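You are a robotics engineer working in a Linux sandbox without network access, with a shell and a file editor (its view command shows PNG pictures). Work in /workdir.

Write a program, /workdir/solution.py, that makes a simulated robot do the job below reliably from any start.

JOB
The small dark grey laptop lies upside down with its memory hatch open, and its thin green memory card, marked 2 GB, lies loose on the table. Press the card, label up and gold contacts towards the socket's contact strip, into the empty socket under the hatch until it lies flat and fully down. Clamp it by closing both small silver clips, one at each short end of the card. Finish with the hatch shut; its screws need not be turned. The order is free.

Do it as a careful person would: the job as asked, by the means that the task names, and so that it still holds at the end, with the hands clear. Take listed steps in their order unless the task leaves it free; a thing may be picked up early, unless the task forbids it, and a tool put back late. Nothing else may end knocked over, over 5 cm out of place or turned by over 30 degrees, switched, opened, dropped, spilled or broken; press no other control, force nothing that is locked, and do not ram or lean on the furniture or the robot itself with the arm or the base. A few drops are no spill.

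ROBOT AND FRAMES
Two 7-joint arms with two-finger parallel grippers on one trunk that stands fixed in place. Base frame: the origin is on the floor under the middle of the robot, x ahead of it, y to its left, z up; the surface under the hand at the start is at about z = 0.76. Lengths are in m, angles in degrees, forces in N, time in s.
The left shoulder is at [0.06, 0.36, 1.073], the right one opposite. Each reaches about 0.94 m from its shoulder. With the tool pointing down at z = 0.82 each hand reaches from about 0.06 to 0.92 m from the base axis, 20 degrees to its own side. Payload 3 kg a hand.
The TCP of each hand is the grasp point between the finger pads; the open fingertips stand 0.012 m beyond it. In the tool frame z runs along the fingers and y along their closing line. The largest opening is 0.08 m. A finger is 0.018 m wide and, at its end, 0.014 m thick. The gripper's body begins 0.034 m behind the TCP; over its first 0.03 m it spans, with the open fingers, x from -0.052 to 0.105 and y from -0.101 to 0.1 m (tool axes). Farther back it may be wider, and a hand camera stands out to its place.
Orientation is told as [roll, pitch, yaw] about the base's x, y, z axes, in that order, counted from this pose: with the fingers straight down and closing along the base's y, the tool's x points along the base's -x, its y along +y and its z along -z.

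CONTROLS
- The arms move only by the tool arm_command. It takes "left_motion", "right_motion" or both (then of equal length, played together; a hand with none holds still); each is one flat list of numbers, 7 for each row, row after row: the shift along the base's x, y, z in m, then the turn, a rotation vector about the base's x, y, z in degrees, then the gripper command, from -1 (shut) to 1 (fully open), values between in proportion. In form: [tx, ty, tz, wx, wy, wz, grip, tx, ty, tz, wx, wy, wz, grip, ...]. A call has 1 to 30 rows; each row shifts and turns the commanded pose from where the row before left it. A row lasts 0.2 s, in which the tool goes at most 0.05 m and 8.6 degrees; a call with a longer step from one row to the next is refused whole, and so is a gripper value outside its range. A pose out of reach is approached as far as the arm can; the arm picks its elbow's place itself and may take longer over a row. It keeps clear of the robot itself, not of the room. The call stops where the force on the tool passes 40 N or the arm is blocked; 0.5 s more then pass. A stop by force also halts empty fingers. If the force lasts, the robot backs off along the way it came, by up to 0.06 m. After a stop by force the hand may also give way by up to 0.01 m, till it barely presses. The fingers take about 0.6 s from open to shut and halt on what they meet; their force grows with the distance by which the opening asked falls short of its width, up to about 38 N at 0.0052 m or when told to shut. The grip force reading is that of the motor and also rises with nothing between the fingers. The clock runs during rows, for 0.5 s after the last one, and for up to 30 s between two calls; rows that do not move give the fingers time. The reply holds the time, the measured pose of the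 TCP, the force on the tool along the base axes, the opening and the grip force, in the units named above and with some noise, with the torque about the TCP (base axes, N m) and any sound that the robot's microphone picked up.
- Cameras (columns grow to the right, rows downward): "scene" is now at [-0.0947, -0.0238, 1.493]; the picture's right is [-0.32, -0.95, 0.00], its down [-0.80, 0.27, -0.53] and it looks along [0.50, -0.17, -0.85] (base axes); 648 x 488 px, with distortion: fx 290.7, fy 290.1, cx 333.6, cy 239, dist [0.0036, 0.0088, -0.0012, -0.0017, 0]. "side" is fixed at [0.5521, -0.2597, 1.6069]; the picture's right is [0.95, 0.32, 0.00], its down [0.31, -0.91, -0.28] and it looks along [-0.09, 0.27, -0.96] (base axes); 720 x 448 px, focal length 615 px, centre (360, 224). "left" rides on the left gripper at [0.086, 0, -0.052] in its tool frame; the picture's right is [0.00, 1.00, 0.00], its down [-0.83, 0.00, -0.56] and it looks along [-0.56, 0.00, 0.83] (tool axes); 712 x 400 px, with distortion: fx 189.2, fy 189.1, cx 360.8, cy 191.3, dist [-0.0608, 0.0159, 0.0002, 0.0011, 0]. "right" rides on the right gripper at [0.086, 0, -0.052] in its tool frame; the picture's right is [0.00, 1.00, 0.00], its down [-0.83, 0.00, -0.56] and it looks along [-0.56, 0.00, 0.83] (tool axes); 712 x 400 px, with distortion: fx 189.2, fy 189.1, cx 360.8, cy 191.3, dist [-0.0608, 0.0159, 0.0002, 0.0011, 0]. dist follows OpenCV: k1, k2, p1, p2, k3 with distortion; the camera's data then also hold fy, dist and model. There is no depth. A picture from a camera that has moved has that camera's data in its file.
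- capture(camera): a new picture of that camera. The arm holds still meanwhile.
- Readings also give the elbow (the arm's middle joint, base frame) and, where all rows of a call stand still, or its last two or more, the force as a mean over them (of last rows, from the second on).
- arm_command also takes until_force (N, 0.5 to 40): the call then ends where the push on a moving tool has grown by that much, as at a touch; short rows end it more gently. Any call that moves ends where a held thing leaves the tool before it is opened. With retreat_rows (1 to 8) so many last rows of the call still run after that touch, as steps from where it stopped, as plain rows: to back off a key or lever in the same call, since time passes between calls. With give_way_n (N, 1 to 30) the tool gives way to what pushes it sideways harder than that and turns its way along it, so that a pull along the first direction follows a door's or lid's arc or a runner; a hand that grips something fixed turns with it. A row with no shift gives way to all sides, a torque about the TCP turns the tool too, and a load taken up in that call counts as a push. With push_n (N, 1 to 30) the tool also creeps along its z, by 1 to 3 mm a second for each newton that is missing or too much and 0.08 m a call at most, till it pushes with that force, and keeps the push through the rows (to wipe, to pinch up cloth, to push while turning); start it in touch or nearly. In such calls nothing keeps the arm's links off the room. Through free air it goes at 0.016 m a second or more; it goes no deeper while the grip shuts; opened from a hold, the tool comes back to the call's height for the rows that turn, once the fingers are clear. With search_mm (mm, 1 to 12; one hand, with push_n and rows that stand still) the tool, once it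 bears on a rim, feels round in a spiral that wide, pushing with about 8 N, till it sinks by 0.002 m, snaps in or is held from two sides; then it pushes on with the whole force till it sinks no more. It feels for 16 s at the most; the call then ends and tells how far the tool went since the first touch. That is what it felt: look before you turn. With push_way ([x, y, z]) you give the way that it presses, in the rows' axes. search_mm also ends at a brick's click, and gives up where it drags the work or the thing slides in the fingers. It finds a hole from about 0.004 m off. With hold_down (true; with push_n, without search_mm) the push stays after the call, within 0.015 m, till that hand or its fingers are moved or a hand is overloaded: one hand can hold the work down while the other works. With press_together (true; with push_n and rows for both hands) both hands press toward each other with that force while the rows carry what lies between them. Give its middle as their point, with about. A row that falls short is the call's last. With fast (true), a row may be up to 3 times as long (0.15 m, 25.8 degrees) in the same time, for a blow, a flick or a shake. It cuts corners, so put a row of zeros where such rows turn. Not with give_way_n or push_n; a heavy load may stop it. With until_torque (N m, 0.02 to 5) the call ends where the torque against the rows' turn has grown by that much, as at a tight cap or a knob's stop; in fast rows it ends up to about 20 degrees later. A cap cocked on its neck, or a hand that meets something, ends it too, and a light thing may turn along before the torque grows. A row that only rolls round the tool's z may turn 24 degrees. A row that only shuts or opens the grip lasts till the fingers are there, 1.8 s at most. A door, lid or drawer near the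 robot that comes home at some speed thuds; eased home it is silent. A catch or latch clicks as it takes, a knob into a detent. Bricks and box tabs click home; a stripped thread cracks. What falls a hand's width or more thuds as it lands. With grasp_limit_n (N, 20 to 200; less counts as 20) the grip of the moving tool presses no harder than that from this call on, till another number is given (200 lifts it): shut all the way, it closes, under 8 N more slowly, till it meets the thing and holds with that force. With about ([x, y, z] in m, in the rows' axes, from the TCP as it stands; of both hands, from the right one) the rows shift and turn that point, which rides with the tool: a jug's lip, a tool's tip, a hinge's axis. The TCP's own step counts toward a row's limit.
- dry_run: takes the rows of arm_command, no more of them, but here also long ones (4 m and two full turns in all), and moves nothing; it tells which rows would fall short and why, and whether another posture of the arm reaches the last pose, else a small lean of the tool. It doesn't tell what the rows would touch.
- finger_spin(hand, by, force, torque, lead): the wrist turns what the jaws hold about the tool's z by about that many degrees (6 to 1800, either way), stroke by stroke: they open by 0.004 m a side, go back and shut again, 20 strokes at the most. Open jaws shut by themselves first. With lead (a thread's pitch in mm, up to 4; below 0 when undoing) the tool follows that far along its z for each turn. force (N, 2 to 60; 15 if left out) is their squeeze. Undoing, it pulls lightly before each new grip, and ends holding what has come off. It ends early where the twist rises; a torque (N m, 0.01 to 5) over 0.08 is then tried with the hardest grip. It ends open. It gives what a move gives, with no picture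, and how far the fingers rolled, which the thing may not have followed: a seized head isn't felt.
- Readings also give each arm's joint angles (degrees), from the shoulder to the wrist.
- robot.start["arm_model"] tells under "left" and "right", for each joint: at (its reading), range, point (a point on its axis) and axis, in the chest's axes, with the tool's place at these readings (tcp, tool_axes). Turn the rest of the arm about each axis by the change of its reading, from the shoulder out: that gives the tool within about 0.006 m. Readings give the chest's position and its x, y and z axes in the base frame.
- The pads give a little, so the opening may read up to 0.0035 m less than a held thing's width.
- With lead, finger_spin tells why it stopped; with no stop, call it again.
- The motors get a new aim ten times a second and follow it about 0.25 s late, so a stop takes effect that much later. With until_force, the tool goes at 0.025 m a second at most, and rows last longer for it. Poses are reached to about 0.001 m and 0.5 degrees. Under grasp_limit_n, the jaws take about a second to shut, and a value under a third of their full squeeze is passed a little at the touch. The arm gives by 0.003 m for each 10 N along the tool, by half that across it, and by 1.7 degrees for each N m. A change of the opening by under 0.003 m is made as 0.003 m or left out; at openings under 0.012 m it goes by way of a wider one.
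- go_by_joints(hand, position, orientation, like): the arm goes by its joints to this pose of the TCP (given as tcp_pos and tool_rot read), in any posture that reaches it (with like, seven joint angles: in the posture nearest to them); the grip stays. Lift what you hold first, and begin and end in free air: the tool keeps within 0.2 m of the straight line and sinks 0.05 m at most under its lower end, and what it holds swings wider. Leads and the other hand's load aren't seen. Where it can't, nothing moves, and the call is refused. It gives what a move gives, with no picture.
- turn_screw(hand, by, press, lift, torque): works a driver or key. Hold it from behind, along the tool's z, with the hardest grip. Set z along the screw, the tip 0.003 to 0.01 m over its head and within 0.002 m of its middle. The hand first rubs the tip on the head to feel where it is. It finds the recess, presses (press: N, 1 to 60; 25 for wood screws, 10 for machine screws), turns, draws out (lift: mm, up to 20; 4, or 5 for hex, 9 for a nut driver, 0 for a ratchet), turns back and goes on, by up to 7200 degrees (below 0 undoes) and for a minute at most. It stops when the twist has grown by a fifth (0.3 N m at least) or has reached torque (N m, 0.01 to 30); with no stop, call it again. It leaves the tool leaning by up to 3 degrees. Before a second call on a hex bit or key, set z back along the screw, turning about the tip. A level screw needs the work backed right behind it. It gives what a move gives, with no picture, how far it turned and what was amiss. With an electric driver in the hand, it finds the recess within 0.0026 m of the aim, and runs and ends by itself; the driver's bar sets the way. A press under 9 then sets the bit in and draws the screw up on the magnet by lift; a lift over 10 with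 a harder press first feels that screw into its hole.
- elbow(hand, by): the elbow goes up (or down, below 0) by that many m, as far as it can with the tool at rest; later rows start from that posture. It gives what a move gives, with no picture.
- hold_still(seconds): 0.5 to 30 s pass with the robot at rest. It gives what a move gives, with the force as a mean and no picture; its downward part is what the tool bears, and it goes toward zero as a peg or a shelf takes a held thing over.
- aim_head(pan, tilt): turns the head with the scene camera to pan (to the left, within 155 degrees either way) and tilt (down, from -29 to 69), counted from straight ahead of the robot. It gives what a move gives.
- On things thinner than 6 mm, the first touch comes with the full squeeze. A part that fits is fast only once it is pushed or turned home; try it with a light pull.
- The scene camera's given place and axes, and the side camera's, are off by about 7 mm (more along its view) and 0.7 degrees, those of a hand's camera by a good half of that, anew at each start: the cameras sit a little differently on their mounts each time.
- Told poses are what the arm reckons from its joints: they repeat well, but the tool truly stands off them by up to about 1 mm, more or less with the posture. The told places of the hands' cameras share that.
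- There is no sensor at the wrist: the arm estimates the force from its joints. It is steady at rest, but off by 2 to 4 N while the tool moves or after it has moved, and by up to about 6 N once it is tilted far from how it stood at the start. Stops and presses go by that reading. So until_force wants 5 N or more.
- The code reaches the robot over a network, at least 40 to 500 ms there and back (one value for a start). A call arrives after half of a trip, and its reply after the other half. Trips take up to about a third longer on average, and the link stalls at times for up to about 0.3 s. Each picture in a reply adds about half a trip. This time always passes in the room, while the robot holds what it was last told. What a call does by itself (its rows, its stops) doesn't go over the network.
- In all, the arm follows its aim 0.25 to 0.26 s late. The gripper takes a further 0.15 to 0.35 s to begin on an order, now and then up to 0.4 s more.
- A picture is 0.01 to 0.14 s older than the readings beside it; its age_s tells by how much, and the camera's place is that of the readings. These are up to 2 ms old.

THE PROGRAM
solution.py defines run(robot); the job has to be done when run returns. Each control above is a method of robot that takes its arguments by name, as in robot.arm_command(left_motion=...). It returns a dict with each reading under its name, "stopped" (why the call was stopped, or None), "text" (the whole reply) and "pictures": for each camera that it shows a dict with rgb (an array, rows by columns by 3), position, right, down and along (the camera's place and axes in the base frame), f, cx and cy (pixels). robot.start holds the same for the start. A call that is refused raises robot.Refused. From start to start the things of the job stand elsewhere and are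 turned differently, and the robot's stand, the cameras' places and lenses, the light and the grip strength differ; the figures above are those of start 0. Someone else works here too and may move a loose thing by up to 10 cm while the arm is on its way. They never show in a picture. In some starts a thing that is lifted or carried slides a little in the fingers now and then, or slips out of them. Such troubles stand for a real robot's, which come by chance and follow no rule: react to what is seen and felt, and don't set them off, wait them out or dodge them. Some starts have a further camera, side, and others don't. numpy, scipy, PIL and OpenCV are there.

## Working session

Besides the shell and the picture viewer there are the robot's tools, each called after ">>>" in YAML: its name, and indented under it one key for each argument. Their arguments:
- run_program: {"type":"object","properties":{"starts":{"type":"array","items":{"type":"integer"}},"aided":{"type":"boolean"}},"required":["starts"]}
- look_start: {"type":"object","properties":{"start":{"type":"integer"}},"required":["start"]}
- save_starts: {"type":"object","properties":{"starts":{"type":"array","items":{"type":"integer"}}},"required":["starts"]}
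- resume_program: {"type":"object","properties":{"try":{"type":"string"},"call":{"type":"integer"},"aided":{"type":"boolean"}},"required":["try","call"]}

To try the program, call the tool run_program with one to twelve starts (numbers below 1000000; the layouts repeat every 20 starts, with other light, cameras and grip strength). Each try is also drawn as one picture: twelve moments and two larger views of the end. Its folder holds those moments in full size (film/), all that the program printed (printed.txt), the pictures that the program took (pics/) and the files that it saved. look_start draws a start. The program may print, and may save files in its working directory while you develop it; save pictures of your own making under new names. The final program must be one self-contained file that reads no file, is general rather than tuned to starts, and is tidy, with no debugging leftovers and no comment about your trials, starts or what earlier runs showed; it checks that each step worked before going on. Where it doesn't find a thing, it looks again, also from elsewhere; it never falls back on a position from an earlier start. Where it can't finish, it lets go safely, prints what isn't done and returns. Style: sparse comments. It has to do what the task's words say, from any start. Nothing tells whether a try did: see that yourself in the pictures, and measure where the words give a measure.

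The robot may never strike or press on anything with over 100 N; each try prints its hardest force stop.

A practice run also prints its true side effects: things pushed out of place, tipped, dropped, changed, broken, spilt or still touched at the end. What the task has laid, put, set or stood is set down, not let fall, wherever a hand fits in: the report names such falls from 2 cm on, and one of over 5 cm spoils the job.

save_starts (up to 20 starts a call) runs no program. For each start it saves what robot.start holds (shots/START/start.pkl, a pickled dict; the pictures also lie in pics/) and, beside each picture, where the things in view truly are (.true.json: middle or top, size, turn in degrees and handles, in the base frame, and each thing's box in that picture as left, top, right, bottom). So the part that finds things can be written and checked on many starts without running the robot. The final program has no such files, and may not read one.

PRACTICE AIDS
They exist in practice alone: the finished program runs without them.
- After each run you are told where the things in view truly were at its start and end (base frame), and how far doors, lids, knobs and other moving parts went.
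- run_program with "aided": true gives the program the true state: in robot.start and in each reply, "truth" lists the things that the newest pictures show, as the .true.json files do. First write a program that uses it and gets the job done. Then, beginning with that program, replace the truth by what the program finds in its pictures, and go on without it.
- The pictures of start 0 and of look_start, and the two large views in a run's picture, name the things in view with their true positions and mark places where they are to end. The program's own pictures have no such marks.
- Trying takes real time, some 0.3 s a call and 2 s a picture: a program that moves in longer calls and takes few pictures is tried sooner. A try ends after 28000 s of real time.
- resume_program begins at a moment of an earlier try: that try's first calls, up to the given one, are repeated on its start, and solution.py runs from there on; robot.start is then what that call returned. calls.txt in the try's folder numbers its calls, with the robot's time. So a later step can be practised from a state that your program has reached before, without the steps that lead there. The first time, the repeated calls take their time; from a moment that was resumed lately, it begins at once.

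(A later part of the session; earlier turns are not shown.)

```bash
cd /workdir && cat dev/build.sh && wc -l src/*.py && cat src/a_geo.py src/b_model.py
```

```text
#!/bin/bash
cd /workdir; cat src/[a-e]_*.py > solution.py
for f in "$@"; do cat dev/$f.py >> solution.py; done
python3 -m py_compile solution.py && wc -l solution.py
   49 src/a_geo.py
   69 src/b_model.py
  164 src/c_vision.py
  112 src/d_arm.py
  298 src/e_job.py
  692 total
"""Seats the memory card in the laptop, closes both clips and shuts the hatch.

Lengths are in mm and angles in degrees. Poses are 4 x 4 matrices.
Laptop frame: on the table under its middle, x from the hinge to the contact strip.
Card frame: under its middle, x towards the gold contacts.
Hand frame: between the fingertips, z towards the wrist, x away from the camera.
"""
from collections import namedtuple

import cv2
import numpy as np
from numpy.linalg import inv, norm
from scipy.ndimage import gaussian_filter1d
from scipy.optimize import least_squares
from scipy.spatial.transform import Rotation


def frame(x=0, y=0, z=0, yaw=0, pitch=0, roll=0):
    pose = np.eye(4)
    pose[:3, :3] = Rotation.from_euler("ZYX", [yaw, pitch, roll], degrees=True).as_matrix()
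    pose[:3, 3] = x, y, z
    return pose


def parts(pose):
    """The inverse of frame()."""
    return np.r_[pose[:3, 3], Rotation.from_matrix(pose[:3, :3]).as_euler("ZYX", degrees=True)]


def place(pose, points):
    return np.asarray(points, float) @ pose[:3, :3].T + pose[:3, 3]


def between(start, end):
    """The shift and the rotation vector that lead from one pose to another."""
    turn = Rotation.from_matrix(end[:3, :3] @ start[:3, :3].T)
    return end[:3, 3] - start[:3, 3], turn.as_rotvec(degrees=True)




def wrap(angle):
    return (angle + 180) % 360 - 180


def grid(reach, cell):
    n = int(np.ceil(reach / cell))
    x, y = np.mgrid[-n:n + 1, -n:n + 1] * cell
    return np.stack([x, y, 0 * x], -1)


TABLE = 760
TOP = 26  # the laptop's upturned underside
OPEN = 80  # the jaws' widest opening
HINGE = frame(-25, 0, 27)
HATCH = HINGE @ frame(pitch=-118)
SEAT = frame(10, 0, 20.3)
GREY, YELLOW = 0, 1

# A rectangle of one colour. Those with a contrast (channel, sign) give edges to fit.
Patch = namedtuple("Patch", "x0 x1 y0 y1 z colour contrast", defaults=[None])
Box = namedtuple("Box", "pose low high")

LAPTOP = [
    Patch(-20, 89, -128, 128, TOP, (70, 72, 78)),
    Patch(-89, -20, 85, 128, TOP, (70, 72, 78)),
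    Patch(-89, -20, -128, -85, TOP, (70, 72, 78)),
    Patch(-17, 41, -113, -70, TOP, (58, 56, 58)),  # vents
    Patch(-20.4, 40.6, -50.6, 50.6, 25, (25, 32, 32), (GREY, -1)),  # bay
    Patch(-15, 22, -42, 42, 17, (48, 75, 60)),  # main board
    Patch(25.4, 31.05, -37.1, 37.3, 24.5, (200, 200, 200), (GREY, 1)),  # contact strip
    Patch(-15, 34.9, 71.1, 105.05, 26.6, (195, 195, 198), (GREY, 1)),  # type label
]
CARD = [
    Patch(-15, 15, -33.8, 33.8, 2.4, (48, 92, 62)),
    Patch(12.3, 15.3, -31.7, 31.7, 2.4, (185, 155, 65), (YELLOW, 1)),  # contacts
    Patch(-11.1, 8.7, -31.2, 31.2, 3.8, (52, 52, 58)),  # chips
    Patch(-8.7, 5.3, -20, 20, 4.1, (195, 195, 198), (GREY, 1)),  # label
]


def hand_boxes(hand, width):
    half = width / 2
    boxes = [Box(hand, (-23, -103, 44), (31, 103, 130)), Box(hand, (20, -22, 58), (54, 22, 100))]
    for side in (hand, hand @ frame(yaw=180)):
        boxes += [Box(side, (-9.5, half, 0), (9.5, half + 14.5, 20)),
                  Box(side, (-10.5, half + 4, 12), (10.5, half + 27, 46))]
    return boxes


def hatch_box(laptop):
    return Box(laptop @ HATCH, (-1, -57, -2), (84, 57, 3))


def body_box(laptop):
    return Box(laptop, (-89, -128, 0), (89, 128, TOP))


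def bay_box(laptop):
    return Box(laptop, (-25, -50, 0), (40, 50, 40))


def card_box(card):
    return Box(card, (-15.5, -34.3, 0), (15.5, 34.3, 4.2))


def inside(box, points, margin=0):
    local = place(inv(box.pose), points)
    return np.all((local + margin > box.low) & (local - margin < box.high), -1)


def hand_fits(hand, laptop):
    """Whether the open hand can sink to this pose without meeting the laptop or its hatch."""
    hatch = place(laptop @ HATCH @ frame(42), grid(56, 4) * (0.75, 1, 0))
    solid = [place(laptop @ frame(z=TOP - 6), grid(128, 4) * (0.7, 1, 0))]
    solid += [hatch - (0, 0, z) for z in range(0, 100, 10)]
    boxes = [*hand_boxes(hand, OPEN), Box(hand, (-106, -45, 64), (0, 45, 100))]
    return not any(inside(box, points, 4).any() for box in boxes for points in solid)
```

```bash
cd /workdir && cat src/c_vision.py src/d_arm.py
```

```text
def channels(rgb):
    """Log brightness, yellowness and greenness, which a shadow leaves nearly unchanged."""
    r, g, b = np.moveaxis(np.log(np.float32(rgb) + 12), -1, 0)
    return np.stack([(r + g + b) / 3, (r + g) / 2 - b, g - (r + b) / 2], -1)


def sample(image, pixels):
    return cv2.remap(image, np.float32(pixels), None, cv2.INTER_LINEAR, borderMode=cv2.BORDER_REPLICATE)


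class View:
    """One picture of a hand camera. `mount` is how that camera sits off its told place."""

    def __init__(self, picture, hand, width, mount):
        told = frame(*np.array(picture["position"]) * 1000)
        axes = np.transpose([picture["right"], picture["down"], picture["along"]])
        told[:3, :3] = Rotation.from_matrix(axes).as_matrix()
        self.picture, self.hand, self.eye = picture, hand, told @ mount
        self.image = channels(picture["rgb"])
        self.boxes = hand_boxes(hand, width)

    def project(self, points):
        p = self.picture
        x, y, z = np.moveaxis(place(inv(self.eye), points), -1, 0)
        x, y = x / np.maximum(z, 1), y / np.maximum(z, 1)
        k1, k2, p1, p2, k3 = p.get("dist", np.zeros(5))
        r = x * x + y * y
        gain = 1 + r * (k1 + r * (k2 + r * k3))
        u = x * gain + 2 * p1 * x * y + p2 * (r + 2 * x * x)
        v = y * gain + 2 * p2 * x * y + p1 * (r + 2 * y * y)
        return np.stack([p["f"] * u + p["cx"], p.get("fy", p["f"]) * v + p["cy"]], -1)

    def shows(self, points, boxes=()):
        pixels = self.project(points)
        seen = np.all((pixels > 3) & (pixels < np.array(self.image.shape[1::-1]) - 4), -1)
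        for box in [*self.boxes, *boxes]:
            eye = (inv(box.pose) @ self.eye)[:3, 3]
            ray = place(inv(box.pose), points) - eye + 1e-9
            a, b = (box.low - eye) / ray, (box.high - eye) / ray
            enter, leave = np.minimum(a, b).max(-1), np.maximum(a, b).min(-1)
            seen &= (enter > leave) | (enter > 0.99) | (leave < 0)
        return seen


def band_pass(image, valid, fine, coarse):
    def blur(sigma):
        weight = cv2.GaussianBlur(valid, None, sigma)[..., None] + 1e-4
        return cv2.GaussianBlur(image * valid[..., None], None, sigma) / weight
    return (blur(fine) - blur(coarse)) * valid[..., None] * np.float32([1, 1.2, 2.5])


def search(view, model, around, reach, yaws, cell, boxes=()):
    """Correlates the drawn model with the rectified picture; gives the best score and pose."""
    radius = max(np.hypot(max(-p.x0, p.x1), max(-p.y0, p.y1)) for p in model)
    spots = place(around @ frame(z=model[-1].z), grid(reach + radius, cell))
    valid = np.float32(view.shows(spots, boxes))
    image = band_pass(sample(view.image, view.project(spots)), valid, 1, 7)
    energy = (image ** 2).sum(-1)
    best = (-1, around)
    for yaw in yaws:
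        x, y, _ = np.moveaxis(place(frame(yaw=-yaw), grid(radius, cell / 3)), -1, 0)
        drawing, mask = np.zeros((*x.shape, 3), np.float32), np.zeros(x.shape, np.float32)
        for p in model:
            inside = (x >= p.x0) & (x <= p.x1) & (y >= p.y0) & (y <= p.y1)
            drawing[inside], mask[inside] = channels(p.colour), 1
        size = grid(radius, cell).shape[:2]
        drawing = cv2.resize(band_pass(drawing, mask, 3, 21), size, interpolation=cv2.INTER_AREA)
        mask = cv2.resize(mask, size, interpolation=cv2.INTER_AREA)
        own = (drawing ** 2).sum()
        local = np.maximum(cv2.matchTemplate(energy, mask, cv2.TM_CCORR), 0)
        score = cv2.matchTemplate(image, drawing, cv2.TM_CCORR) / np.sqrt(own * (local + 0.05 * own))
        at = np.array(np.unravel_index(score.argmax(), score.shape))
        if score.max() > best[0]:
            best = (score.max(), around @ frame(*(at - (len(score) - 1) / 2) * cell, yaw=yaw))
    return best


Marks = namedtuple("Marks", "points pixels normals share")


def find_edges(view, model, pose, reach, boxes=()):
    """Looks across each edge of the model, within `reach` pixels, for its step in the picture."""
    points, inward, along, contrast = [], [], [], []
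    for p in (p for p in model if p.contrast):
        corners = np.array([[p.x0, p.y0, p.z], [p.x1, p.y0, p.z], [p.x1, p.y1, p.z], [p.x0, p.y1, p.z]])
        for a, b in zip(corners, np.roll(corners, -1, 0)):
            way = (b - a) / norm(b - a)
            n = int(np.clip(norm(b - a) / 1.2, 3, 14))
            points += list(a + np.linspace(0.18, 0.82, n)[:, None] * (b - a))
            along += [way] * n
            inward += [np.cross([0, 0, 1], way)] * n
            contrast += [p.contrast] * n
    points, contrast = np.array(points), np.array(contrast)
    pixels, ahead, inner = (view.project(place(pose, points + d)) for d in (0, along, inward))
    tangent = (ahead - pixels) / (norm(ahead - pixels, axis=1, keepdims=True) + 1e-9)
    normal = tangent[:, ::-1] * [1, -1]
    normal *= np.sign(((inner - pixels) * normal).sum(1, keepdims=True))
    steps = np.arange(-reach - 2, reach + 2.01, 0.25)
    line = pixels[:, None] + steps[:, None] * normal[:, None]
    profile = np.mean([sample(view.image, line + t * tangent[:, None]) for t in (-1, 0, 1)], 0)
    rows = np.arange(len(points))
    profile = profile[rows, :, contrast[:, 0]]
    linear = np.where(contrast[:, :1] == GREY, np.exp(profile), profile)
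    slope = gaussian_filter1d(linear, 2.5, axis=1, order=1) * contrast[:, 1:]
    peak = (slope * np.exp(-0.4 * (steps / reach) ** 2))[:, 8:-8].argmax(1) + 8
    for _ in range(2):
        peak += np.argmax([slope[rows, peak + d] for d in (-1, 0, 1)], 0) - 1
    left, top, right = (slope[rows, peak + d] for d in (-1, 0, 1))
    offset = steps[peak] + 0.25 * np.clip(0.5 * (right - left) / (2 * top - left - right + 1e-9), -1, 1)
    rise = (profile[rows, peak + 6] - profile[rows, peak - 6]) * contrast[:, 1]
    shown = view.shows(place(pose, points), boxes)
    good = shown & (top >= np.maximum(left, right)) & (rise > np.array([0.2, 0.12])[contrast[:, 0]])
    offset += np.array([0.3, 0.6])[contrast[:, 0]] * (contrast[:, 1] > 0)  # blur widens what is bright
    found = pixels + offset[:, None] * normal
    share = (good & (abs(offset) < 1)).sum() / max(shown.sum(), 30)
    return Marks(points[good], found[good], normal[good], share)


def misfit(view, pose, marks):
    return ((view.project(place(pose, marks.points)) - marks.pixels) * marks.normals).sum(1)


def solve(misfits, spread, start, scale):
    """Robust least squares on pixel misfits, with a normal prior of that spread."""
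    def residuals(values):
        e = misfits(values * spread) / scale
        return np.r_[0.5 * np.sign(e) * np.sqrt(np.log1p(e * e)), values]
    return least_squares(residuals, start / spread, max_nfev=25, ftol=1e-4).x * spread


def fit(view, model, guess, spread, boxes=(), reaches=(4, 2.5, 1.5, 1.5)):
    """Refines a pose; `spread` tells how far it may be off along and about its own axes."""
    spread, change = np.array(spread) + 1e-4, np.zeros(6)
    for reach in reaches:
        marks = find_edges(view, model, guess @ frame(*change), reach, boxes)
        change = solve(lambda c: misfit(view, guess @ frame(*c), marks), spread, change, reach / 4)
    pose = guess @ frame(*change)
    return pose, find_edges(view, model, pose, 1.5, boxes)




def adjust(sightings, laptop, height_spread):
    """The camera mount and laptop pose that fit all sightings, and the worst one's misfit."""
    def misfits(change):
        pose, back = laptop @ frame(*change[6:]), inv(frame(*change[:6]))
        return [misfit(view, view.eye @ back @ inv(view.eye) @ pose, marks) for view, marks in sightings]
    spread, change = np.r_[5, 5, 5, 0.6, 0.6, 0.6, 20, 20, height_spread, 4], np.zeros(10)
    for scale in (3, 0.5):
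        change = solve(lambda c: np.concatenate(misfits(c)), spread, change, scale)
    return frame(*change[:6]), laptop @ frame(*change[6:]), max(np.median(abs(e)) for e in misfits(change))


def clip_shut(view, laptop, side):
    """A shut clip shows as a bright patch over the card's green end."""
    def shade(x, y):
        spots = place(laptop @ frame(x, side * y, 24.6), grid(1, 1) * (2, 0.7, 1))
        return np.median(sample(view.image, view.project(spots)), axis=(0, 1))
    cover = shade(2, 33.6)
    return min(cover[GREY] - shade(x, y)[GREY] for x, y in ((2, 28), (12, 33.6))) > 0.25


def bay_shows(view, laptop):
    return fit(view, CARD, laptop @ SEAT, (3, 3, 0, 2, 0, 0))[1].share > 0.4


TCP = frame(z=12)
CLEAR = TABLE + 125  # fingertips at this height pass over the open hatch


class Failed(Exception):
    pass


class Arm:
    """One hand, steered by the pose of its fingertips."""

    def __init__(self, robot, side):
        self.robot, self.side = robot, side
        self.heard, self.mount, self.calibrated = "", np.eye(4), False
        self.read(robot.start)
        self.aim, self.opening = self.pose, self.width

    def read(self, reply):
        roll, pitch, yaw = reply[self.side + "_tool_rot"]
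        tcp = np.array(reply[self.side + "_tcp_pos"]) * 1000
        self.pose = frame(*tcp, yaw, pitch, roll) @ inv(TCP)
        self.force = np.array(reply[self.side + "_contact_force"], float)
        self.width = reply[self.side + "_grip_width"] * 1000

    def call(self, tool, **arguments):
        reply = tool(**arguments)
        self.heard += " ".join(line for line in reply["text"].splitlines() if line.startswith("heard"))
        return reply

    def look(self):
        picture = self.call(self.robot.capture, camera=self.side)["pictures"][self.side]
        return View(picture, self.pose, self.width, self.mount)

    def rows(self, goals, step, turn_step):
        grip, rows = np.clip(self.opening / 40 - 1, -1, 1), []
        for start, end in zip([self.aim, *goals], goals):
            shift, turn = between(start @ TCP, end @ TCP)
            n = int(np.ceil(max(norm(shift) / step, norm(turn) / turn_step, 1)))
            rows += [[*shift / n / 1000, *turn / n, grip]] * n
        return np.array(rows)

    def reaches(self, *goals):
        motion = {self.side + "_motion": self.rows(goals, 1000, 180).ravel().tolist()}
        return "fall short" not in self.call(self.robot.dry_run, **motion)["text"]

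    def send(self, goals, step, rest=1, **options):
        """Plays a path and tells whether it ran to its end."""
        rows = self.rows([*goals, *goals[-1:] * rest], step, 7.5 if step > 10 else 3)
        for i in range(0, len(rows), 30):
            motion = {self.side + "_motion": rows[i:i + 30].ravel().tolist()}
            reply = self.call(self.robot.arm_command, **motion, **options)
            self.read(reply)
            if reply["stopped"] or "out of reach" in reply["text"]:
                self.aim = self.pose
                return False
        self.aim = goals[-1]
        return True

    def move(self, *goals, step=8, **options):
        if not self.send(goals, step, **options):
            raise Failed("the arm was blocked or at the end of its reach")

    def shift(self, x=0, y=0, z=0, **options):
        self.move(frame(x, y, z) @ self.aim, **options)

    def jaws(self, opening, rest=4, **options):
        self.opening = opening
        self.move(self.aim, rest=rest, **options)

    def touch(self, depth):
        """Sinks slowly until the fingers meet something."""
        start = self.aim
        if self.send([frame(z=-depth) @ start], 0.5, 0, until_force=5):
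            raise Failed("the fingers met nothing where they should have")
        self.aim = frame(z=self.pose[2, 3] - start[2, 3]) @ start

    def press(self, done, most=22):
        """Presses down in small steps until done, easing off any sideways push."""
        start, before = self.aim, self.force
        for _ in range(8):
            push = self.force - before
            if done() or push[2] > most:
                break
            self.shift(*np.clip(push[:2] * 0.4, -1, 1), -2, rest=2)
        self.move(frame(z=1) @ start, step=3)

    def rise(self):
        if self.aim[2, 3] < CLEAR - 2:
            self.shift(z=CLEAR - self.aim[2, 3], step=10, rest=0)

    def travel(self, goal):
        """Goes over the top of things, turning whichever way the wrist allows; False if out of reach."""
        self.rise()
        start, end = parts(self.aim), parts(goal)
        end[2] = max(end[2], CLEAR)
        short = wrap(end[3] - start[3])
        for turn in (short, short - np.copysign(360, short)):
            end[3] = start[3] + turn
            way = [frame(*p) for p in np.linspace(start, end, 2 + int(abs(turn) / 30))[1:]]
            if self.reaches(*way, goal):
                self.move(*way, step=30)
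                self.aim = frame(*(self.pose - self.aim)[:3, 3] / 2) @ self.aim  # undoes drift
                if goal[2, 3] < CLEAR - 2:
                    self.move(goal)
                return True
        return False

    def go(self, goal):
        if not self.travel(goal):
            raise Failed("a place is out of reach")
```

```bash
cd /workdir && cat src/e_job.py; ls dev; cat dev/trace.py; cat dev/sum.py
```

```text
LOOKOUTS = [frame(x, y, TABLE + 260, pitch=15)
            for x, y in ((540, 0), (420, 0), (640, 0), (500, 200), (500, -200))]
SIGHTS = [frame(25, 0, 125, pitch=25), frame(50, 70, 125, 60, 12), frame(110, 0, 125),
          frame(50, -70, 125, -60, 12), frame(-20, 0, 125, pitch=10), frame(90, 0, 42)]
OVER_BAY = frame(5, 0, 48, pitch=20)
GRASP = frame(-8)  # behind the card's middle, so that its contact edge stands out
TRIES = 6


class Job:
    def __init__(self, robot):
        self.robot = robot
        self.left, self.right = Arm(robot, "left"), Arm(robot, "right")
        self.arm = self.laptop = self.picked_at = None

    def use(self, arm):
        if arm is not self.arm:
            idle, y = (self.left, 450) if arm is self.right else (self.right, -450)
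            idle.go(frame(450, y, TABLE + 350))
            self.arm = arm
        arm.opening = OPEN

    def local(self, pose):
        return parts(inv(self.laptop) @ pose)

    def slide(self, x, y, z, **options):
        """Shifts the hand along the laptop's axes."""
        self.arm.shift(*self.laptop[:3, :3] @ (x, y, z), **options)

    def tip_at(self, x, y, z, lean, yaw=0):
        """The pose that has the lowest edge of the leaning fingertips at this place of the laptop."""
        return self.laptop @ frame(x, y, z, yaw, lean) @ frame(-9 * np.sign(lean))

    def tip_height(self):
        return place(inv(self.laptop) @ self.arm.pose, [[9, 0, 0], [-9, 0, 0]])[:, 2].min()

    def find_laptop(self):
        self.use(self.arm or self.right)
        for lookout in LOOKOUTS:
            if not self.arm.travel(lookout):
                continue
            around = frame(*lookout[:2, 3], TABLE if self.laptop is None else self.laptop[2, 3])
            score, laptop = search(self.arm.look(), LAPTOP, around, 300, range(0, 360, 6), 3)
            if score < 0.35:
                continue
            self.laptop = laptop
            if abs(laptop[1, 3]) > 25:
                self.use(self.left if laptop[1, 3] > 0 else self.right)
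            if not self.arm.calibrated:
                self.calibrate()
            if self.arm.calibrated and self.arm.travel(self.laptop @ SIGHTS[0]) and self.track(self.arm.look()):
                return
        raise Failed("the laptop was not found")

    def calibrate(self):
        """Solves the laptop's pose and the camera's mount together, from several sides and a touch."""
        arm, sightings, boxes = self.arm, [], [hatch_box(self.laptop)]
        for sight in SIGHTS:
            if sight is SIGHTS[-1] and len(sightings) < 3:
                return
            if arm.travel(self.laptop @ sight):
                view = arm.look()
                _, guess = max((search(view, LAPTOP, self.laptop @ frame(z=z), 30, (-3, 0, 3), 1.5, boxes)
                                for z in (-12, -6, 0, 6, 12)), key=lambda found: found[0])
                _, marks = fit(view, LAPTOP, guess, (5, 5, 5, 2, 1, 1), boxes)
                if marks.share > 0.6:
                    sightings.append((view, marks))
        _, self.laptop, error = adjust(sightings, self.laptop, 2)
        if error < 0.8 and max(abs(self.local(view.hand)[3]) for view, _ in sightings) > 45:
            arm.move(self.laptop @ frame(68, 0, TOP + 8))
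            arm.touch(16)
            self.laptop = self.laptop @ frame(z=self.tip_height() - TOP - 0.35)
            arm.mount, self.laptop, error = adjust(sightings, self.laptop, 0.05)
            arm.calibrated = True

    def track(self, view, *hiding):
        """Follows the laptop through a small shift; False if it is not where it was."""
        boxes = [hatch_box(self.laptop), *hiding]
        pose, marks = fit(view, LAPTOP, self.laptop, (2, 2, 0, 0.7, 0, 0), boxes, (7, 4, 2.5, 1.5, 1.5))
        if marks.share > 0.55:
            self.laptop = pose
        return marks.share > 0.55

    def sight_card(self, guess, reach):
        view, boxes = self.arm.look(), [hatch_box(self.laptop)]
        _, pose = search(view, CARD, guess, reach, range(-12, 13, 4), 1, boxes)
        pose, marks = fit(view, CARD, pose, (3, 3, 0.3, 5, 0, 0), boxes)
        return pose if marks.share > 0.55 else None

    def find_card(self):
        """Looks for the card on the table and on the laptop, and makes sure from close by."""
        hatch, body, yaws = hatch_box(self.laptop), body_box(self.laptop), range(0, 360, 10)
        for lookout in LOOKOUTS:
            if not self.arm.travel(lookout):
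                continue
            view, around = self.arm.look(), frame(lookout[0, 3] - 60, lookout[1, 3], self.laptop[2, 3])
            found = [search(view, CARD, around, 270, yaws, 1.5, [hatch, body])]
            score, card = search(view, CARD, self.laptop @ frame(z=TOP), 120, yaws, 1.5, [hatch])
            if inside(body, card[:3, 3], 1):
                found.append((score, card))
            for score, card in sorted(found, key=lambda f: -f[0]):
                x, y = self.local(card)[:2]
                if score > 0.45 and self.arm.travel(self.laptop @ frame(x + 30, y, 125, pitch=10)):
                    card = self.sight_card(card, 15)
                    if card is not None:
                        return card
        raise Failed("the card was not found")

    def pick(self, card):
        """Takes the card by its short ends and gives its pose in the hand."""
        arm = self.arm
        arm.go(card @ GRASP @ frame(z=40))
        for height in (10, 5):
            card = self.sight_card(card, 4)
            if card is None:
                raise Failed("the card has moved")
            arm.move(card @ GRASP @ frame(z=height))
        arm.touch(12)
        if arm.pose[2, 3] > card[2, 3] + 2:
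            raise Failed("the fingers came down on something")
        arm.shift(z=0.5)
        self.picked_at = arm.aim
        arm.jaws(72)
        arm.jaws(0, rest=7, grasp_limit_n=20)
        return self.in_hand(arm.look(), inv(GRASP) @ frame(z=-0.4), (3, 1, 0.3, 0.3, 0, 0))

    def in_hand(self, view, held, spread=(1.5, 0.3, 1, 0.3, 4, 0.3)):
        pose, marks = fit(view, CARD, view.hand @ held, spread)
        held = inv(view.hand) @ pose
        x, _, z, _, pitch, _ = parts(held)
        if not 64 < self.arm.width < 70 or marks.share < 0.55 or x < 4 or abs(z) > 4 or abs(pitch) > 10:
            raise Failed("the card has slipped in the fingers")
        return held

    def put_back(self):
        arm = self.arm
        if self.picked_at is not None and arm.opening == 0 and arm.width > 20:
            arm.go(frame(z=12) @ self.picked_at)
            arm.touch(18)
            arm.jaws(OPEN)
        self.picked_at = None

    def lay_in(self, held):
        """Lowers the contact edge between the socket's rails, leaning it on one of them to line it up."""
        arm = self.arm

        def edge_at(x, y, z, roll=0):
            hand = frame(x, y, z, roll=roll) @ frame(pitch=25) @ inv(held @ frame(15))
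            above_rim = max(TOP + 1.5 - place(hand, [9, 0, 0])[2], 0)
            return self.laptop @ frame(z=above_rim) @ hand

        arm.go(edge_at(30, 0, 120))
        for edge in ((25, 0, 60), (15, 0, 33), (15, 0, 33)):
            view = arm.look()
            held = self.in_hand(view, held)
            if not self.track(view, card_box(view.hand @ held)):
                raise Failed("the laptop has moved")
            arm.move(edge_at(*edge))
        arm.move(edge_at(19.5, 1.8, 28, 3), step=3)
        arm.send([edge_at(19.5, 1.8, 23.3, 3)], 0.7, until_force=6)
        arm.move(edge_at(19.5, -1.8, 23.3, 3), step=0.7)
        arm.send([edge_at(19.5, -1.8, 21.3)], 0.5, until_force=6)
        arm.move(edge_at(19.5, -1, 21.3), edge_at(23.3, -1, 21.3), step=0.7)
        arm.jaws(71.5, rest=5)
        self.picked_at = None
        self.slide(4, 0, 14, step=4)

    def inspect(self):
        """Looks into the bay; gives the picture and the card's offset from its seat."""
        arm, over = self.arm, self.laptop @ OVER_BAY
        arm.opening = OPEN
        if norm(between(arm.aim, over)[0]) < 40:
            arm.move(over, rest=3)
        else:
            arm.go(over)
        view = arm.look()
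        _, guess = search(view, CARD, self.laptop @ SEAT @ frame(z=2), 40, range(-40, 41, 5), 1)
        card, marks = fit(view, CARD, guess, (2, 2, 2, 4, 4, 3))
        if not self.track(view, card_box(card)):
            raise Failed("the laptop has moved")
        if marks.share < 0.55:
            raise Failed("the card does not lie in the bay")
        return view, parts(inv(self.laptop @ SEAT) @ card)

    def snapped(self):
        return self.arm.heard.rfind("snap") > self.arm.heard.rfind("pop")

    def press_home(self):
        """Drags the card to its seat under the shut fingertips and presses it down."""
        arm, presses = self.arm, 0
        for _ in range(10):
            _, off = self.inspect()
            if (self.snapped() or presses > 2) and np.all(abs(off) < (2, 1.5, 2, 2.5, 5, 2.5)):
                return
            turn = np.clip(-off[3], -24, 24)
            arm.jaws(0)
            arm.move(self.tip_at(8.5 + off[0], off[1], 34, 20, -turn / 2), step=4)
            arm.touch(16)
            if not self.snapped():
                arm.move(self.tip_at(9.5, 0, self.tip_height() - 0.8, 20, turn / 2), step=0.5)
                if self.tip_height() < 25.5:
                    arm.press(self.snapped)
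                    presses += 1
            arm.shift(z=12, step=3)
        raise Failed("the card does not go down in its socket")

    def seat_card(self):
        card = self.find_card()
        if not inside(bay_box(self.laptop), card[:3, 3]):
            if not hand_fits(card @ GRASP, self.laptop):
                raise Failed("the card lies too near the hatch")
            self.lay_in(self.pick(card))
        self.press_home()

    def close_clip(self, side):
        """Sweeps one fingertip over the clip towards the card; tells whether it clicked."""
        arm, clicks = self.arm, self.arm.heard.count("click")

        def clicked():
            return arm.heard.count("click") > clicks

        arm.move(self.tip_at(3.2, side * 24, 38, 15), self.tip_at(3.2, side * 24, 31, 15), step=5)
        arm.touch(11)
        self.slide(0, -side * 12.5, 0.2, step=0.6, rest=2)
        arm.press(clicked)
        arm.shift(z=10, step=3)
        return clicked()

    def close_clips(self):
        clicked = set()
        for done in range(4):
            view, _ = self.inspect()
            ajar = [s for s in (-1, 1) if not (clip_shut(view, self.laptop, s) or (done > 1 and s in clicked))]
            if not ajar:
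                if not self.snapped():
                    self.press_home()
                return
            self.arm.jaws(40)
            clicked.update([side for side in ajar if self.close_clip(side)])
        raise Failed("a clip does not stay shut")

    def shut_hatch(self):
        """Pushes the hatch over from behind and follows it down; its height tells that it is shut."""
        arm, way = self.arm, []
        for angle in range(125, 0, -8):
            (x, _, z), (rim, _, _) = place(HINGE @ frame(pitch=-angle), [[60, 0, 3], [80, 0, 3]])
            way.append(self.laptop @ frame(min(x, rim) - 9, 0, z))
        for _ in range(3):
            arm.opening = 42
            arm.go(self.laptop @ frame(-100, 0, 82))
            if arm.send(way, 5):
                arm.touch(16)
                arm.press(lambda: self.tip_height() < 30.8, 12)
                down = self.tip_height() < 32
            else:
                down = False
            arm.opening = OPEN
            arm.go(self.laptop @ SIGHTS[2])
            if bay_shows(arm.look(), self.laptop):
                break
            if down:
                return
        raise Failed("the hatch does not stay shut")

    def insist(self, step):
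        """Runs a step; after a failed check it lets go, looks again and starts the step anew."""
        for tries in range(TRIES):
            try:
                if tries:
                    self.put_back()
                if tries or self.laptop is None:
                    self.find_laptop()
                return step()
            except (Failed, self.robot.Refused):
                if tries == TRIES - 1:
                    raise

    def withdraw(self):
        try:
            self.put_back()
            self.arm.rise()
            self.arm.travel(LOOKOUTS[0])
        except (Failed, self.robot.Refused) as why:
            print("The hand could not draw back:", why)


def run(robot):
    job = Job(robot)
    steps = {"seat the card": job.seat_card, "close the clips": job.close_clips, "shut the hatch": job.shut_hatch}
    try:
        for name in list(steps):
            job.insist(steps[name])
            del steps[name]
    except (Failed, robot.Refused) as why:
        print(f"Not done: {', '.join(steps)} ({why}).")
    job.withdraw()
a.png
a1.py
arm.py
b.png
ba.py
build.sh
c.png
camt.py
counter.txt
crop.py
data.py
e1.py
e10.py
e11.py
e12.py
e13.py
e14.py
e2.py
e3.py
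e4.py
e5.py
e6.py
e7.py
e8.py
e9.py
geo.py
head.py
lib0.py
m7.npy
m_left.png
m_right.png
m_scene.png
m_side.png
mont.py
sum.py
t1.py
t10.py
t2.py
t3.py
t4.py
t5.py
t6.py
t7.py
t8.py
t9.py
trace.py
v1.py
v2.py
v3.py
v4.py
v5.py
v6.py
v7.py
x1.py


# ---- development tracing ----
import pickle, sys, functools
np.set_printoptions(precision=2, suppress=True, linewidth=220)
LOG=[]; OUT=[]; JOB=[]
def note(*a): OUT.append(' '.join(str(x) for x in a))
def tell(o):
    r=[]
    for t in o.get('truth',[]):
        if 'memory' in t['name'] or 'laptop' in t['name']:
            r.append(t['name'].replace('memory ','')+' '+(str(t['now']) if 'now' in t else f"{t['centre']} y{t['yaw']} t{t['tilt']}"))
    return ' | '.join(r)
def rel(p):
    L=JOB[0].laptop if JOB and JOB[0].laptop is not None else np.eye(4)
    return parts(inv(L)@p)
def _look(self):
    o=self.call(self.robot.capture,camera=self.side); who=sys._getframe(1).f_code.co_name
    o['hand']=self.pose; o['width']=self.width; o['mount']=self.mount; o['laptop']=JOB[0].laptop; LOG.append((who,o))
    note('   look',len(LOG)-1,who,rel(self.pose),'w%.1f'%self.width,tell(o))
    return View(o['pictures'][self.side],self.pose,self.width,self.mount)
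Arm.look=_look
_read=Arm.read
NC=[0]
def read(self,reply):
    _read(self,reply)
    if reply is self.robot.start: return
    ex=[x for x in reply['text'].split('\n') if not x.startswith(('left','right','time','chest','head','truth'))]
    f=sys._getframe(1)
    while f.f_back and (f.f_locals.get('self') is self): f=f.f_back
    note('      t%.1f'%reply['time'],f.f_code.co_name,rel(self.pose),'F',self.force,'w%.1f'%self.width,' | '.join(ex).replace("the force on the tool changed by as much as was asked; the commanded pose now lies on the row's line, as far along as the tool got",'touch')[:250])
Arm.read=read
def trace(owner,name,show):
    f=getattr(owner,name) if not isinstance(owner,dict) else owner[name]
    def g(*a,**k):
        r=f(*a,**k); s=show(r,*a)
        if s is not None: note('  ',name,s)
        return r
    if isinstance(owner,dict): owner[name]=g
    else: setattr(owner,name,g)
kind=lambda m:'laptop' if m is LAPTOP else 'card'
trace(globals(),'search',lambda r,v,m,a,reach,*_:None if reach==30 and m is LAPTOP else '%s %.2f %s'%(kind(m),r[0],rel(r[1])))
trace(globals(),'fit',lambda r,v,m,*_:'%s share %.2f n%d %s'%(kind(m),r[1].share,len(r[1].points),rel(r[0])))
trace(globals(),'clip_shut',lambda r,*_:r)
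trace(Arm,'reaches',lambda r,s,*g:None if r else 'NO %s'%rel(g[-1]))
trace(Job,'calibrate',lambda r,s:'%s %s mount %s L %s'%(s.arm.calibrated,s.arm.side,parts(s.arm.mount),parts(s.laptop)))
trace(Job,'in_hand',lambda r,*_:'None' if r is None else parts(r))
trace(Job,'inspect',lambda r,*_:str(r[1]))
trace(globals(),'adjust',lambda r,*_:'%s %s %.2f'%(parts(r[0]),parts(r[1]),r[2]))
def finit(self,why): Exception.__init__(self,why); note('FAILED',why,'in',sys._getframe(1).f_code.co_name)
Failed.__init__=finit
_init=Job.__init__
def init(self,robot): _init(self,robot); JOB.append(self)
Job.__init__=init
_run=run
def run(robot):
    try: _run(robot)
    finally:
        pickle.dump(LOG,open('log.pkl','wb')); open('verbose.txt','w').write('\n'.join(OUT)+'\n')
import sys,glob,re,numpy as np
num=lambda s:[float(x) for x in re.findall(r'-?\d+\.?\d*(?:e-?\d+)?',s)]
for d in sorted(glob.glob('/workdir/runs/%s_start*'%sys.argv[1])):
    try: T=open(d+'/verbose.txt').read().split('\n')
    except OSError: print(d,'no log'); continue
    cal=[l for l in T if l.strip().startswith('calibrate ')]
    no=[l for l in T if 'reaches NO' in l]
    held=[num(l) for l in T if l.strip().startswith('in_hand')]
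    ins=[num(l) for l in T if l.strip().startswith('inspect ')]
    sh=lambda k:[float(re.search(r'share (\S+)',l).group(1)) for l in T if 'fit '+k in l]
    F=max(np.linalg.norm(num(l.split(' F ')[1].split(']')[0])) for l in T if ' F [' in l)
    hatch=[num(l.split('[')[1])[2] for l in T if 'shut_hatch [' in l and 'touch' in l]
    ev=''.join('S' if 'snap' in l else 'P' if 'pop' in l else 'c' if 'click' in l else 'T' if 'thud' in l else '?' for l in T if 'heard' in l)
    pr=open(d+'/printed.txt').read().strip()
    print(d.split('/')[-1],'/'.join(c.split()[1][0]+c.split()[2][0] for c in cal),'NO%d'%len(no) if no else '','picks',sum('look' in l and ' pick ' in l for l in T),'held',[tuple(round(h[i],1) for i in (0,2,4)) if h else None for h in (held[0],held[-1])] if held else '','insp',len(ins),np.round(ins[0],1) if ins else '','minsh %.2f %.2f'%(min(sh('laptop')),min(sh('card')[:-1] or [0])),'F%.0f'%F,ev,hatch,pr,[l[7:] for l in T if l.startswith('FAILED')] or '')
```

```bash
cd /workdir && cat dev/x1.py; ls runs | tail -20; sed -n 1,400p runs/030_start116/verbose.txt | cut -c1-200 | sed 's/  */ /g' | grep -v "fit laptop" | sed -n 35,140p
```

```text
def run(robot):
    job=Job(robot); arm=job.arm=job.left; L=job.laptop=frame(569.63,97.88,760,-0.45); arm.mount=frame(-2.91,1.64,2.1,0.01,-0.08,0.12)
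    arm.opening=40
    try:
        for i in range(13):
            arm.send([frame(y=-1)@arm.aim],1,0)
            v=arm.look()
    finally:
        pickle.dump(LOG,open('log.pkl','wb')); print('\n'.join(' '.join(s.split())[:170] if 'look' not in s else '      '+' '.join(s.split('small laptop')[-1].split()) for s in OUT))
024_start19
025_start0
025_start9
026_start101
026_start103
026_start107
026_start110
026_start112
026_start115
026_start116
026_start117
026_start118
026_start119
027_start116
028_start116
029_start116
030_start116
030_start202
030_start203
030_start204
 t67.8 pick [-168.41 50.22 124.95 0.29 -0.2 -0.1 ] F [0.7 0.5 1.8] w80.1 
 t71.1 pick [-168.33 49.9 40.65 0.29 -0.1 -0.2 ] F [0.3 0.5 2.4] w80.1 
 look 10 sight_card [-168.33 49.9 40.65 0.29 -0.1 -0.2 ] w80.1 
 search card 0.78 [-161.23 50.19 -0.06 0.27 -0. 0. ]
 fit card share 0.94 n79 [-160.17 50.35 -0.17 -0.15 0. 0. ]
 t73.4 pick [-167.85 50.62 9.95 -0.21 -0. -0.1 ] F [ 0.5 -1.4 2.5] w80.1 
 look 11 sight_card [-167.85 50.62 9.95 -0.21 -0. -0.1 ] w80.1 
 search card 0.75 [-161.17 50.35 -0.17 -0.15 0. 0. ]
 fit card share 0.92 n79 [-160.02 50.33 -0.24 0. 0. 0. ]
 t75.1 pick [-167.45 50.52 5.25 0.29 -0. -0.1 ] F [0.2 1.3 2.7] w80.1 
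 t78.3 pick [-167.75 50.62 0.25 0.19 -0. -0.1 ] F [-0.3 0.7 3.5] w80.1 stopped in row 12 (left hand): touch
 t79.5 pick [-167.85 50.62 0.25 0.19 -0. -0.1 ] F [-0.4 0.7 3.6] w80.1 
 t81.5 pick [-167.85 50.62 0.25 0.19 -0. -0.1 ] F [-0.4 0.7 3.5] w72.0 
 t84.4 pick [-167.85 50.62 0.25 0.19 -0. -0.1 ] F [-0.3 0.6 3.5] w66.8 
 look 12 pick [-167.85 50.62 0.25 0.19 -0. -0.1 ] w66.8 
 fit card share 0.96 n81 [-160.08 50.78 -0.14 0.15 -0. -0.1 ]
 in_hand [ 7.77 0.14 -0.39 -0.03 0. 0. ]
 t88.2 lay_in [-168.85 50.52 125.75 0.19 -0. -0.1 ] F [0. 0.1 1.1] w66.8 
 t91.0 lay_in [ 9.65 0.75 130.58 0.09 25.1 -0.2 ] F [ 0.7 -1.1 2.9] w66.8 
 look 13 lay_in [ 9.65 0.75 130.58 0.09 25.1 -0.2 ] w66.8 
 fit card share 0.96 n81 [ 16.07 0.91 127.26 0.01 25.38 -0.28]
 in_hand [ 7.22 0.15 -0.28 -0.07 0.28 -0.04]
 t94.1 lay_in [ 4.29 -0.88 70.37 0.19 25. -0.2 ] F [ 0.9 -0.4 2.1] w66.8 
 look 14 lay_in [ 4.29 -0.88 70.37 0.19 25. -0.2 ] w66.8 
 fit card share 0.87 n73 [10.97 -0.66 66.81 0.06 23.66 -0.24]
 in_hand [ 7.56 0.2 -0.41 -0.13 -1.34 0.02]
 t96.4 lay_in [-5.92 -0.66 43.3 0.16 26.4 -0.2 ] F [ 0.5 -1.8 1.9] w66.8 
 look 15 lay_in [-5.92 -0.66 43.3 0.16 26.4 -0.2 ] w66.8 
 fit card share 0.83 n75 [ 1.17 -0.48 39.43 -0.01 24.61 -0.25]
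 in_hand [ 8.08 0.16 -0.31 -0.16 -1.79 0.02]
 t98.1 lay_in [-5.86 -0.42 43.95 -0.16 26.9 -0.3 ] F [ 0.2 -1.8 2.1] w66.8 
 t99.7 lay_in [-1.56 0.89 38.86 1.64 26.8 3.4 ] F [-0.4 -0.7 1.5] w66.8 
 t102.0 lay_in [-1.56 0.79 33.66 1.64 26.8 3.4 ] F [0.4 0.5 1. ] w66.8 
 t104.2 lay_in [-1.26 -1.81 33.76 1.84 26.8 3.5 ] F [1.1 2.8 2. ] w66.8 
 t106.2 lay_in [-1.46 -2.27 31.85 0.24 26.9 0.1 ] F [0.3 0.3 1. ] w66.8 
 t108.7 lay_in [ 2.34 -1.97 31.85 0.24 26.9 0.1 ] F [-0.3 -0.5 1.9] w66.8 
 t111.2 lay_in [ 2.34 -1.97 31.95 0.24 26.9 0.1 ] F [-0.2 -0.5 1.9] w71.8 
 t113.0 slide [ 5.64 -2.16 45.45 0.24 26.9 0.1 ] F [ 0.4 -2.1 0.8] w71.8 
 t115.0 inspect [ 4.3 -0.58 48.29 0.24 20.3 0. ] F [ 0.7 -0.6 1.4] w79.8 
 look 16 inspect [ 4.3 -0.58 48.29 0.24 20.3 0. ] w79.8 
 search card 0.69 [ 7. -2. 22.3 -0. 0. -0. ]
 fit card share 0.92 n78 [ 8.74 -1.54 20.27 1.09 -2.96 0.35]
 inspect [-1.12 0.18 -0.03 1.23 -2.96 0.35]
 t120.8 press_home [ 4.44 1.13 48.29 0.39 20.3 0. ] F [ 0.8 -0.5 1.5] w0.0 
 t122.6 press_home [-2.05 -0.43 37.59 0.89 20.3 0. ] F [ 0.8 -1.1 2.9] w0.0 
 t128.4 press_home [-1.65 -0.43 27.29 0.89 20.3 0. ] F [ 0.9 -0.7 3.1] w0.0 heard: snap | stopped in row 25 (left hand): touch
 t130.2 press_home [-2.05 -0.43 39.19 0.89 20.3 0. ] F [1.2 0.3 0.2] w0.0 
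 t132.0 inspect [ 4.25 -0.15 48.39 0.09 20.3 0. ] F [ 1.5 -0.8 1.5] w79.8 
 look 17 inspect [ 4.25 -0.15 48.39 0.09 20.3 0. ] w79.8 
 search card 0.69 [ 7. 0. 22.3 -0. 0. 0. ]
 fit card share 0.94 n81 [ 9.2 0.3 20.48 0.87 -2.41 0.08]
 inspect [-0.92 0.01 0.18 0.84 -2.41 0.08]
 t134.3 inspect [ 4.13 -0.54 48.39 0.05 20.3 0. ] F [ 1.5 -0.7 1.4] w79.8 
 look 18 inspect [ 4.13 -0.54 48.39 0.05 20.3 0. ] w79.8 
 search card 0.69 [ 7. 0. 22.3 -0. 0. 0. ]
 fit card share 0.96 n84 [ 8.99 -0.01 20.43 1. -1.55 -0.25]
 inspect [-0.95 0.03 0.13 1. -1.55 -0.25]
 clip_shut False
 clip_shut False
 t138.4 close_clips [ 4.09 -0.5 48.29 0.05 20.3 0. ] F [ 1.5 -0.7 1.4] w40.3 
 t141.0 close_clip [ -5.75 -24.45 33.67 0.15 15.3 -0.1 ] F [ 0.8 -1.6 3.9] w40.3 
 t144.9 close_clip [ -5.95 -24.48 28.57 0.15 15.3 -0.2 ] F [0.3 0.3 2.7] w40.3 stopped in row 15 (left hand): touch
 t150.2 slide [ -6.18 -11.56 28.47 0.15 15.3 -0.1 ] F [ 2.7 -1.5 1.9] w40.3 heard: click
 t151.4 close_clip [ -6.18 -11.86 29.57 0.15 15.3 -0.1 ] F [ 2. -1.7 1.6] w40.3 
 t153.2 close_clip [ -6.08 -11.86 39.47 0.15 15.3 -0.1 ] F [-0.6 -1.1 0.3] w40.3 
 t156.1 close_clip [-5.78 23.05 33.47 0.05 15.3 -0.1 ] F [-0.5 0. 1.9] w40.3 
 t159.7 close_clip [-5.78 23.05 28.37 0.15 15.3 -0.1 ] F [ 0. -0.8 3.7] w40.3 stopped in row 14 (left hand): touch
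 t165.1 slide [-6.04 10.84 28.77 0.15 15.3 -0.1 ] F [0.1 0. 2. ] w40.3 heard: click
 t166.2 close_clip [-6.04 10.94 29.87 0.15 15.3 -0.1 ] F [ 0.6 -0.2 0.8] w40.3 
 t168.0 close_clip [-6.04 11.04 39.27 0.15 15.3 -0.1 ] F [-0.4 -0.8 0.3] w40.3 
 t170.0 inspect [ 4.25 -0.91 47.67 0.15 20. 0. ] F [-0.2 -0.9 1. ] w80.1 
 look 19 inspect [ 4.25 -0.91 47.67 0.15 20. 0. ] w80.1 
 search card 0.66 [ 7. -1. 22.3 0. 0. 0. ]
 fit card share 0.92 n77 [ 9.55 -0.37 20.06 1. -2.13 0.66]
 inspect [-0.7 0.15 -0.24 1. -2.13 0.66]
 clip_shut True
 clip_shut True
 t173.1 shut_hatch [ 3.71 0.1 124.46 0.05 19.9 -0.1 ] F [ 0. -0.4 0.4] w41.6 
 t175.1 shut_hatch [-101.02 -1.58 124.75 0.35 0.1 -0.1 ] F [-0.4 0. 2.1] w41.6 
 t177.3 shut_hatch [-100.06 -0.58 82.25 0.25 0.3 -0.1 ] F [1. 0.2 2.3] w41.6 
 t184.1 shut_hatch [12.54 -0.19 65.75 0.25 0.3 -0.1 ] F [0.2 0.8 2.6] w41.6 
 t186.7 shut_hatch [25.86 -0.05 35.95 0.25 0.2 -0.1 ] F [0. 1.1 2.6] w41.6 
 t190.9 shut_hatch [25.54 -0.15 29.75 0.25 0.3 -0.1 ] F [ 0.4 -0.9 3.3] w41.6 stopped in row 17 (left hand): touch
 t192.1 shut_hatch [25.56 -0.25 30.65 0.25 0.2 -0.1 ] F [ 1.1 -1.2 2.4] w41.6 
 t194.9 shut_hatch [ 25.34 -0.05 124.45 0.25 0.3 -0.1 ] F [0. 0.1 0.7] w79.8 
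 t196.8 shut_hatch [110.54 0.07 124.65 0.25 0.3 -0.1 ] F [0.6 1. 1.4] w79.8 
 look 20 shut_hatch [110.54 0.07 124.65 0.25 0.3 -0.1 ] w79.8 
 fit card share 0.21 n18 [ 9.67 1.28 20.3 0.1 -0. 0. ]
 t200.2 withdraw [-30.33 -97.87 260.05 0.45 14.9 0.1 ] F [1.4 0.6 1.6] w79.8 
```

```bash
cd /workdir && cat runs/030_start116/calls.txt | cut -c1-100 | sed -n 50,110p
```

```text
50 84.6 s capture
51 88.2 s arm_command
52 88.5 s dry_run
53 91.0 s arm_command
54 91.3 s capture
55 94.1 s arm_command
56 94.4 s capture
57 96.4 s arm_command
58 96.7 s capture
59 98.1 s arm_command
60 99.7 s arm_command
61 102.0 s arm_command
62 104.2 s arm_command
63 106.2 s arm_command
64 108.7 s arm_command
65 111.2 s arm_command
66 113.0 s arm_command
67 115.0 s arm_command
68 115.2 s capture
69 120.8 s arm_command
70 122.6 s arm_command
71 128.4 s arm_command
72 130.2 s arm_command
73 132.0 s arm_command
74 132.3 s capture
75 134.3 s arm_command
76 134.6 s capture
77 138.4 s arm_command
78 141.0 s arm_command
79 144.9 s arm_command
80 150.2 s arm_command
81 151.4 s arm_command
82 153.2 s arm_command
83 156.1 s arm_command
84 159.7 s arm_command
85 165.1 s arm_command
86 166.2 s arm_command
87 168.0 s arm_command
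88 170.0 s arm_command
89 170.3 s capture
90 173.1 s arm_command
91 173.4 s dry_run
92 175.1 s arm_command
93 177.3 s arm_command
94 184.1 s arm_command
95 186.7 s arm_command
96 190.9 s arm_command
97 192.1 s arm_command
98 194.9 s arm_command
99 195.2 s dry_run
100 196.8 s arm_command
101 197.1 s capture
102 197.6 s dry_run
103 200.2 s arm_command
```

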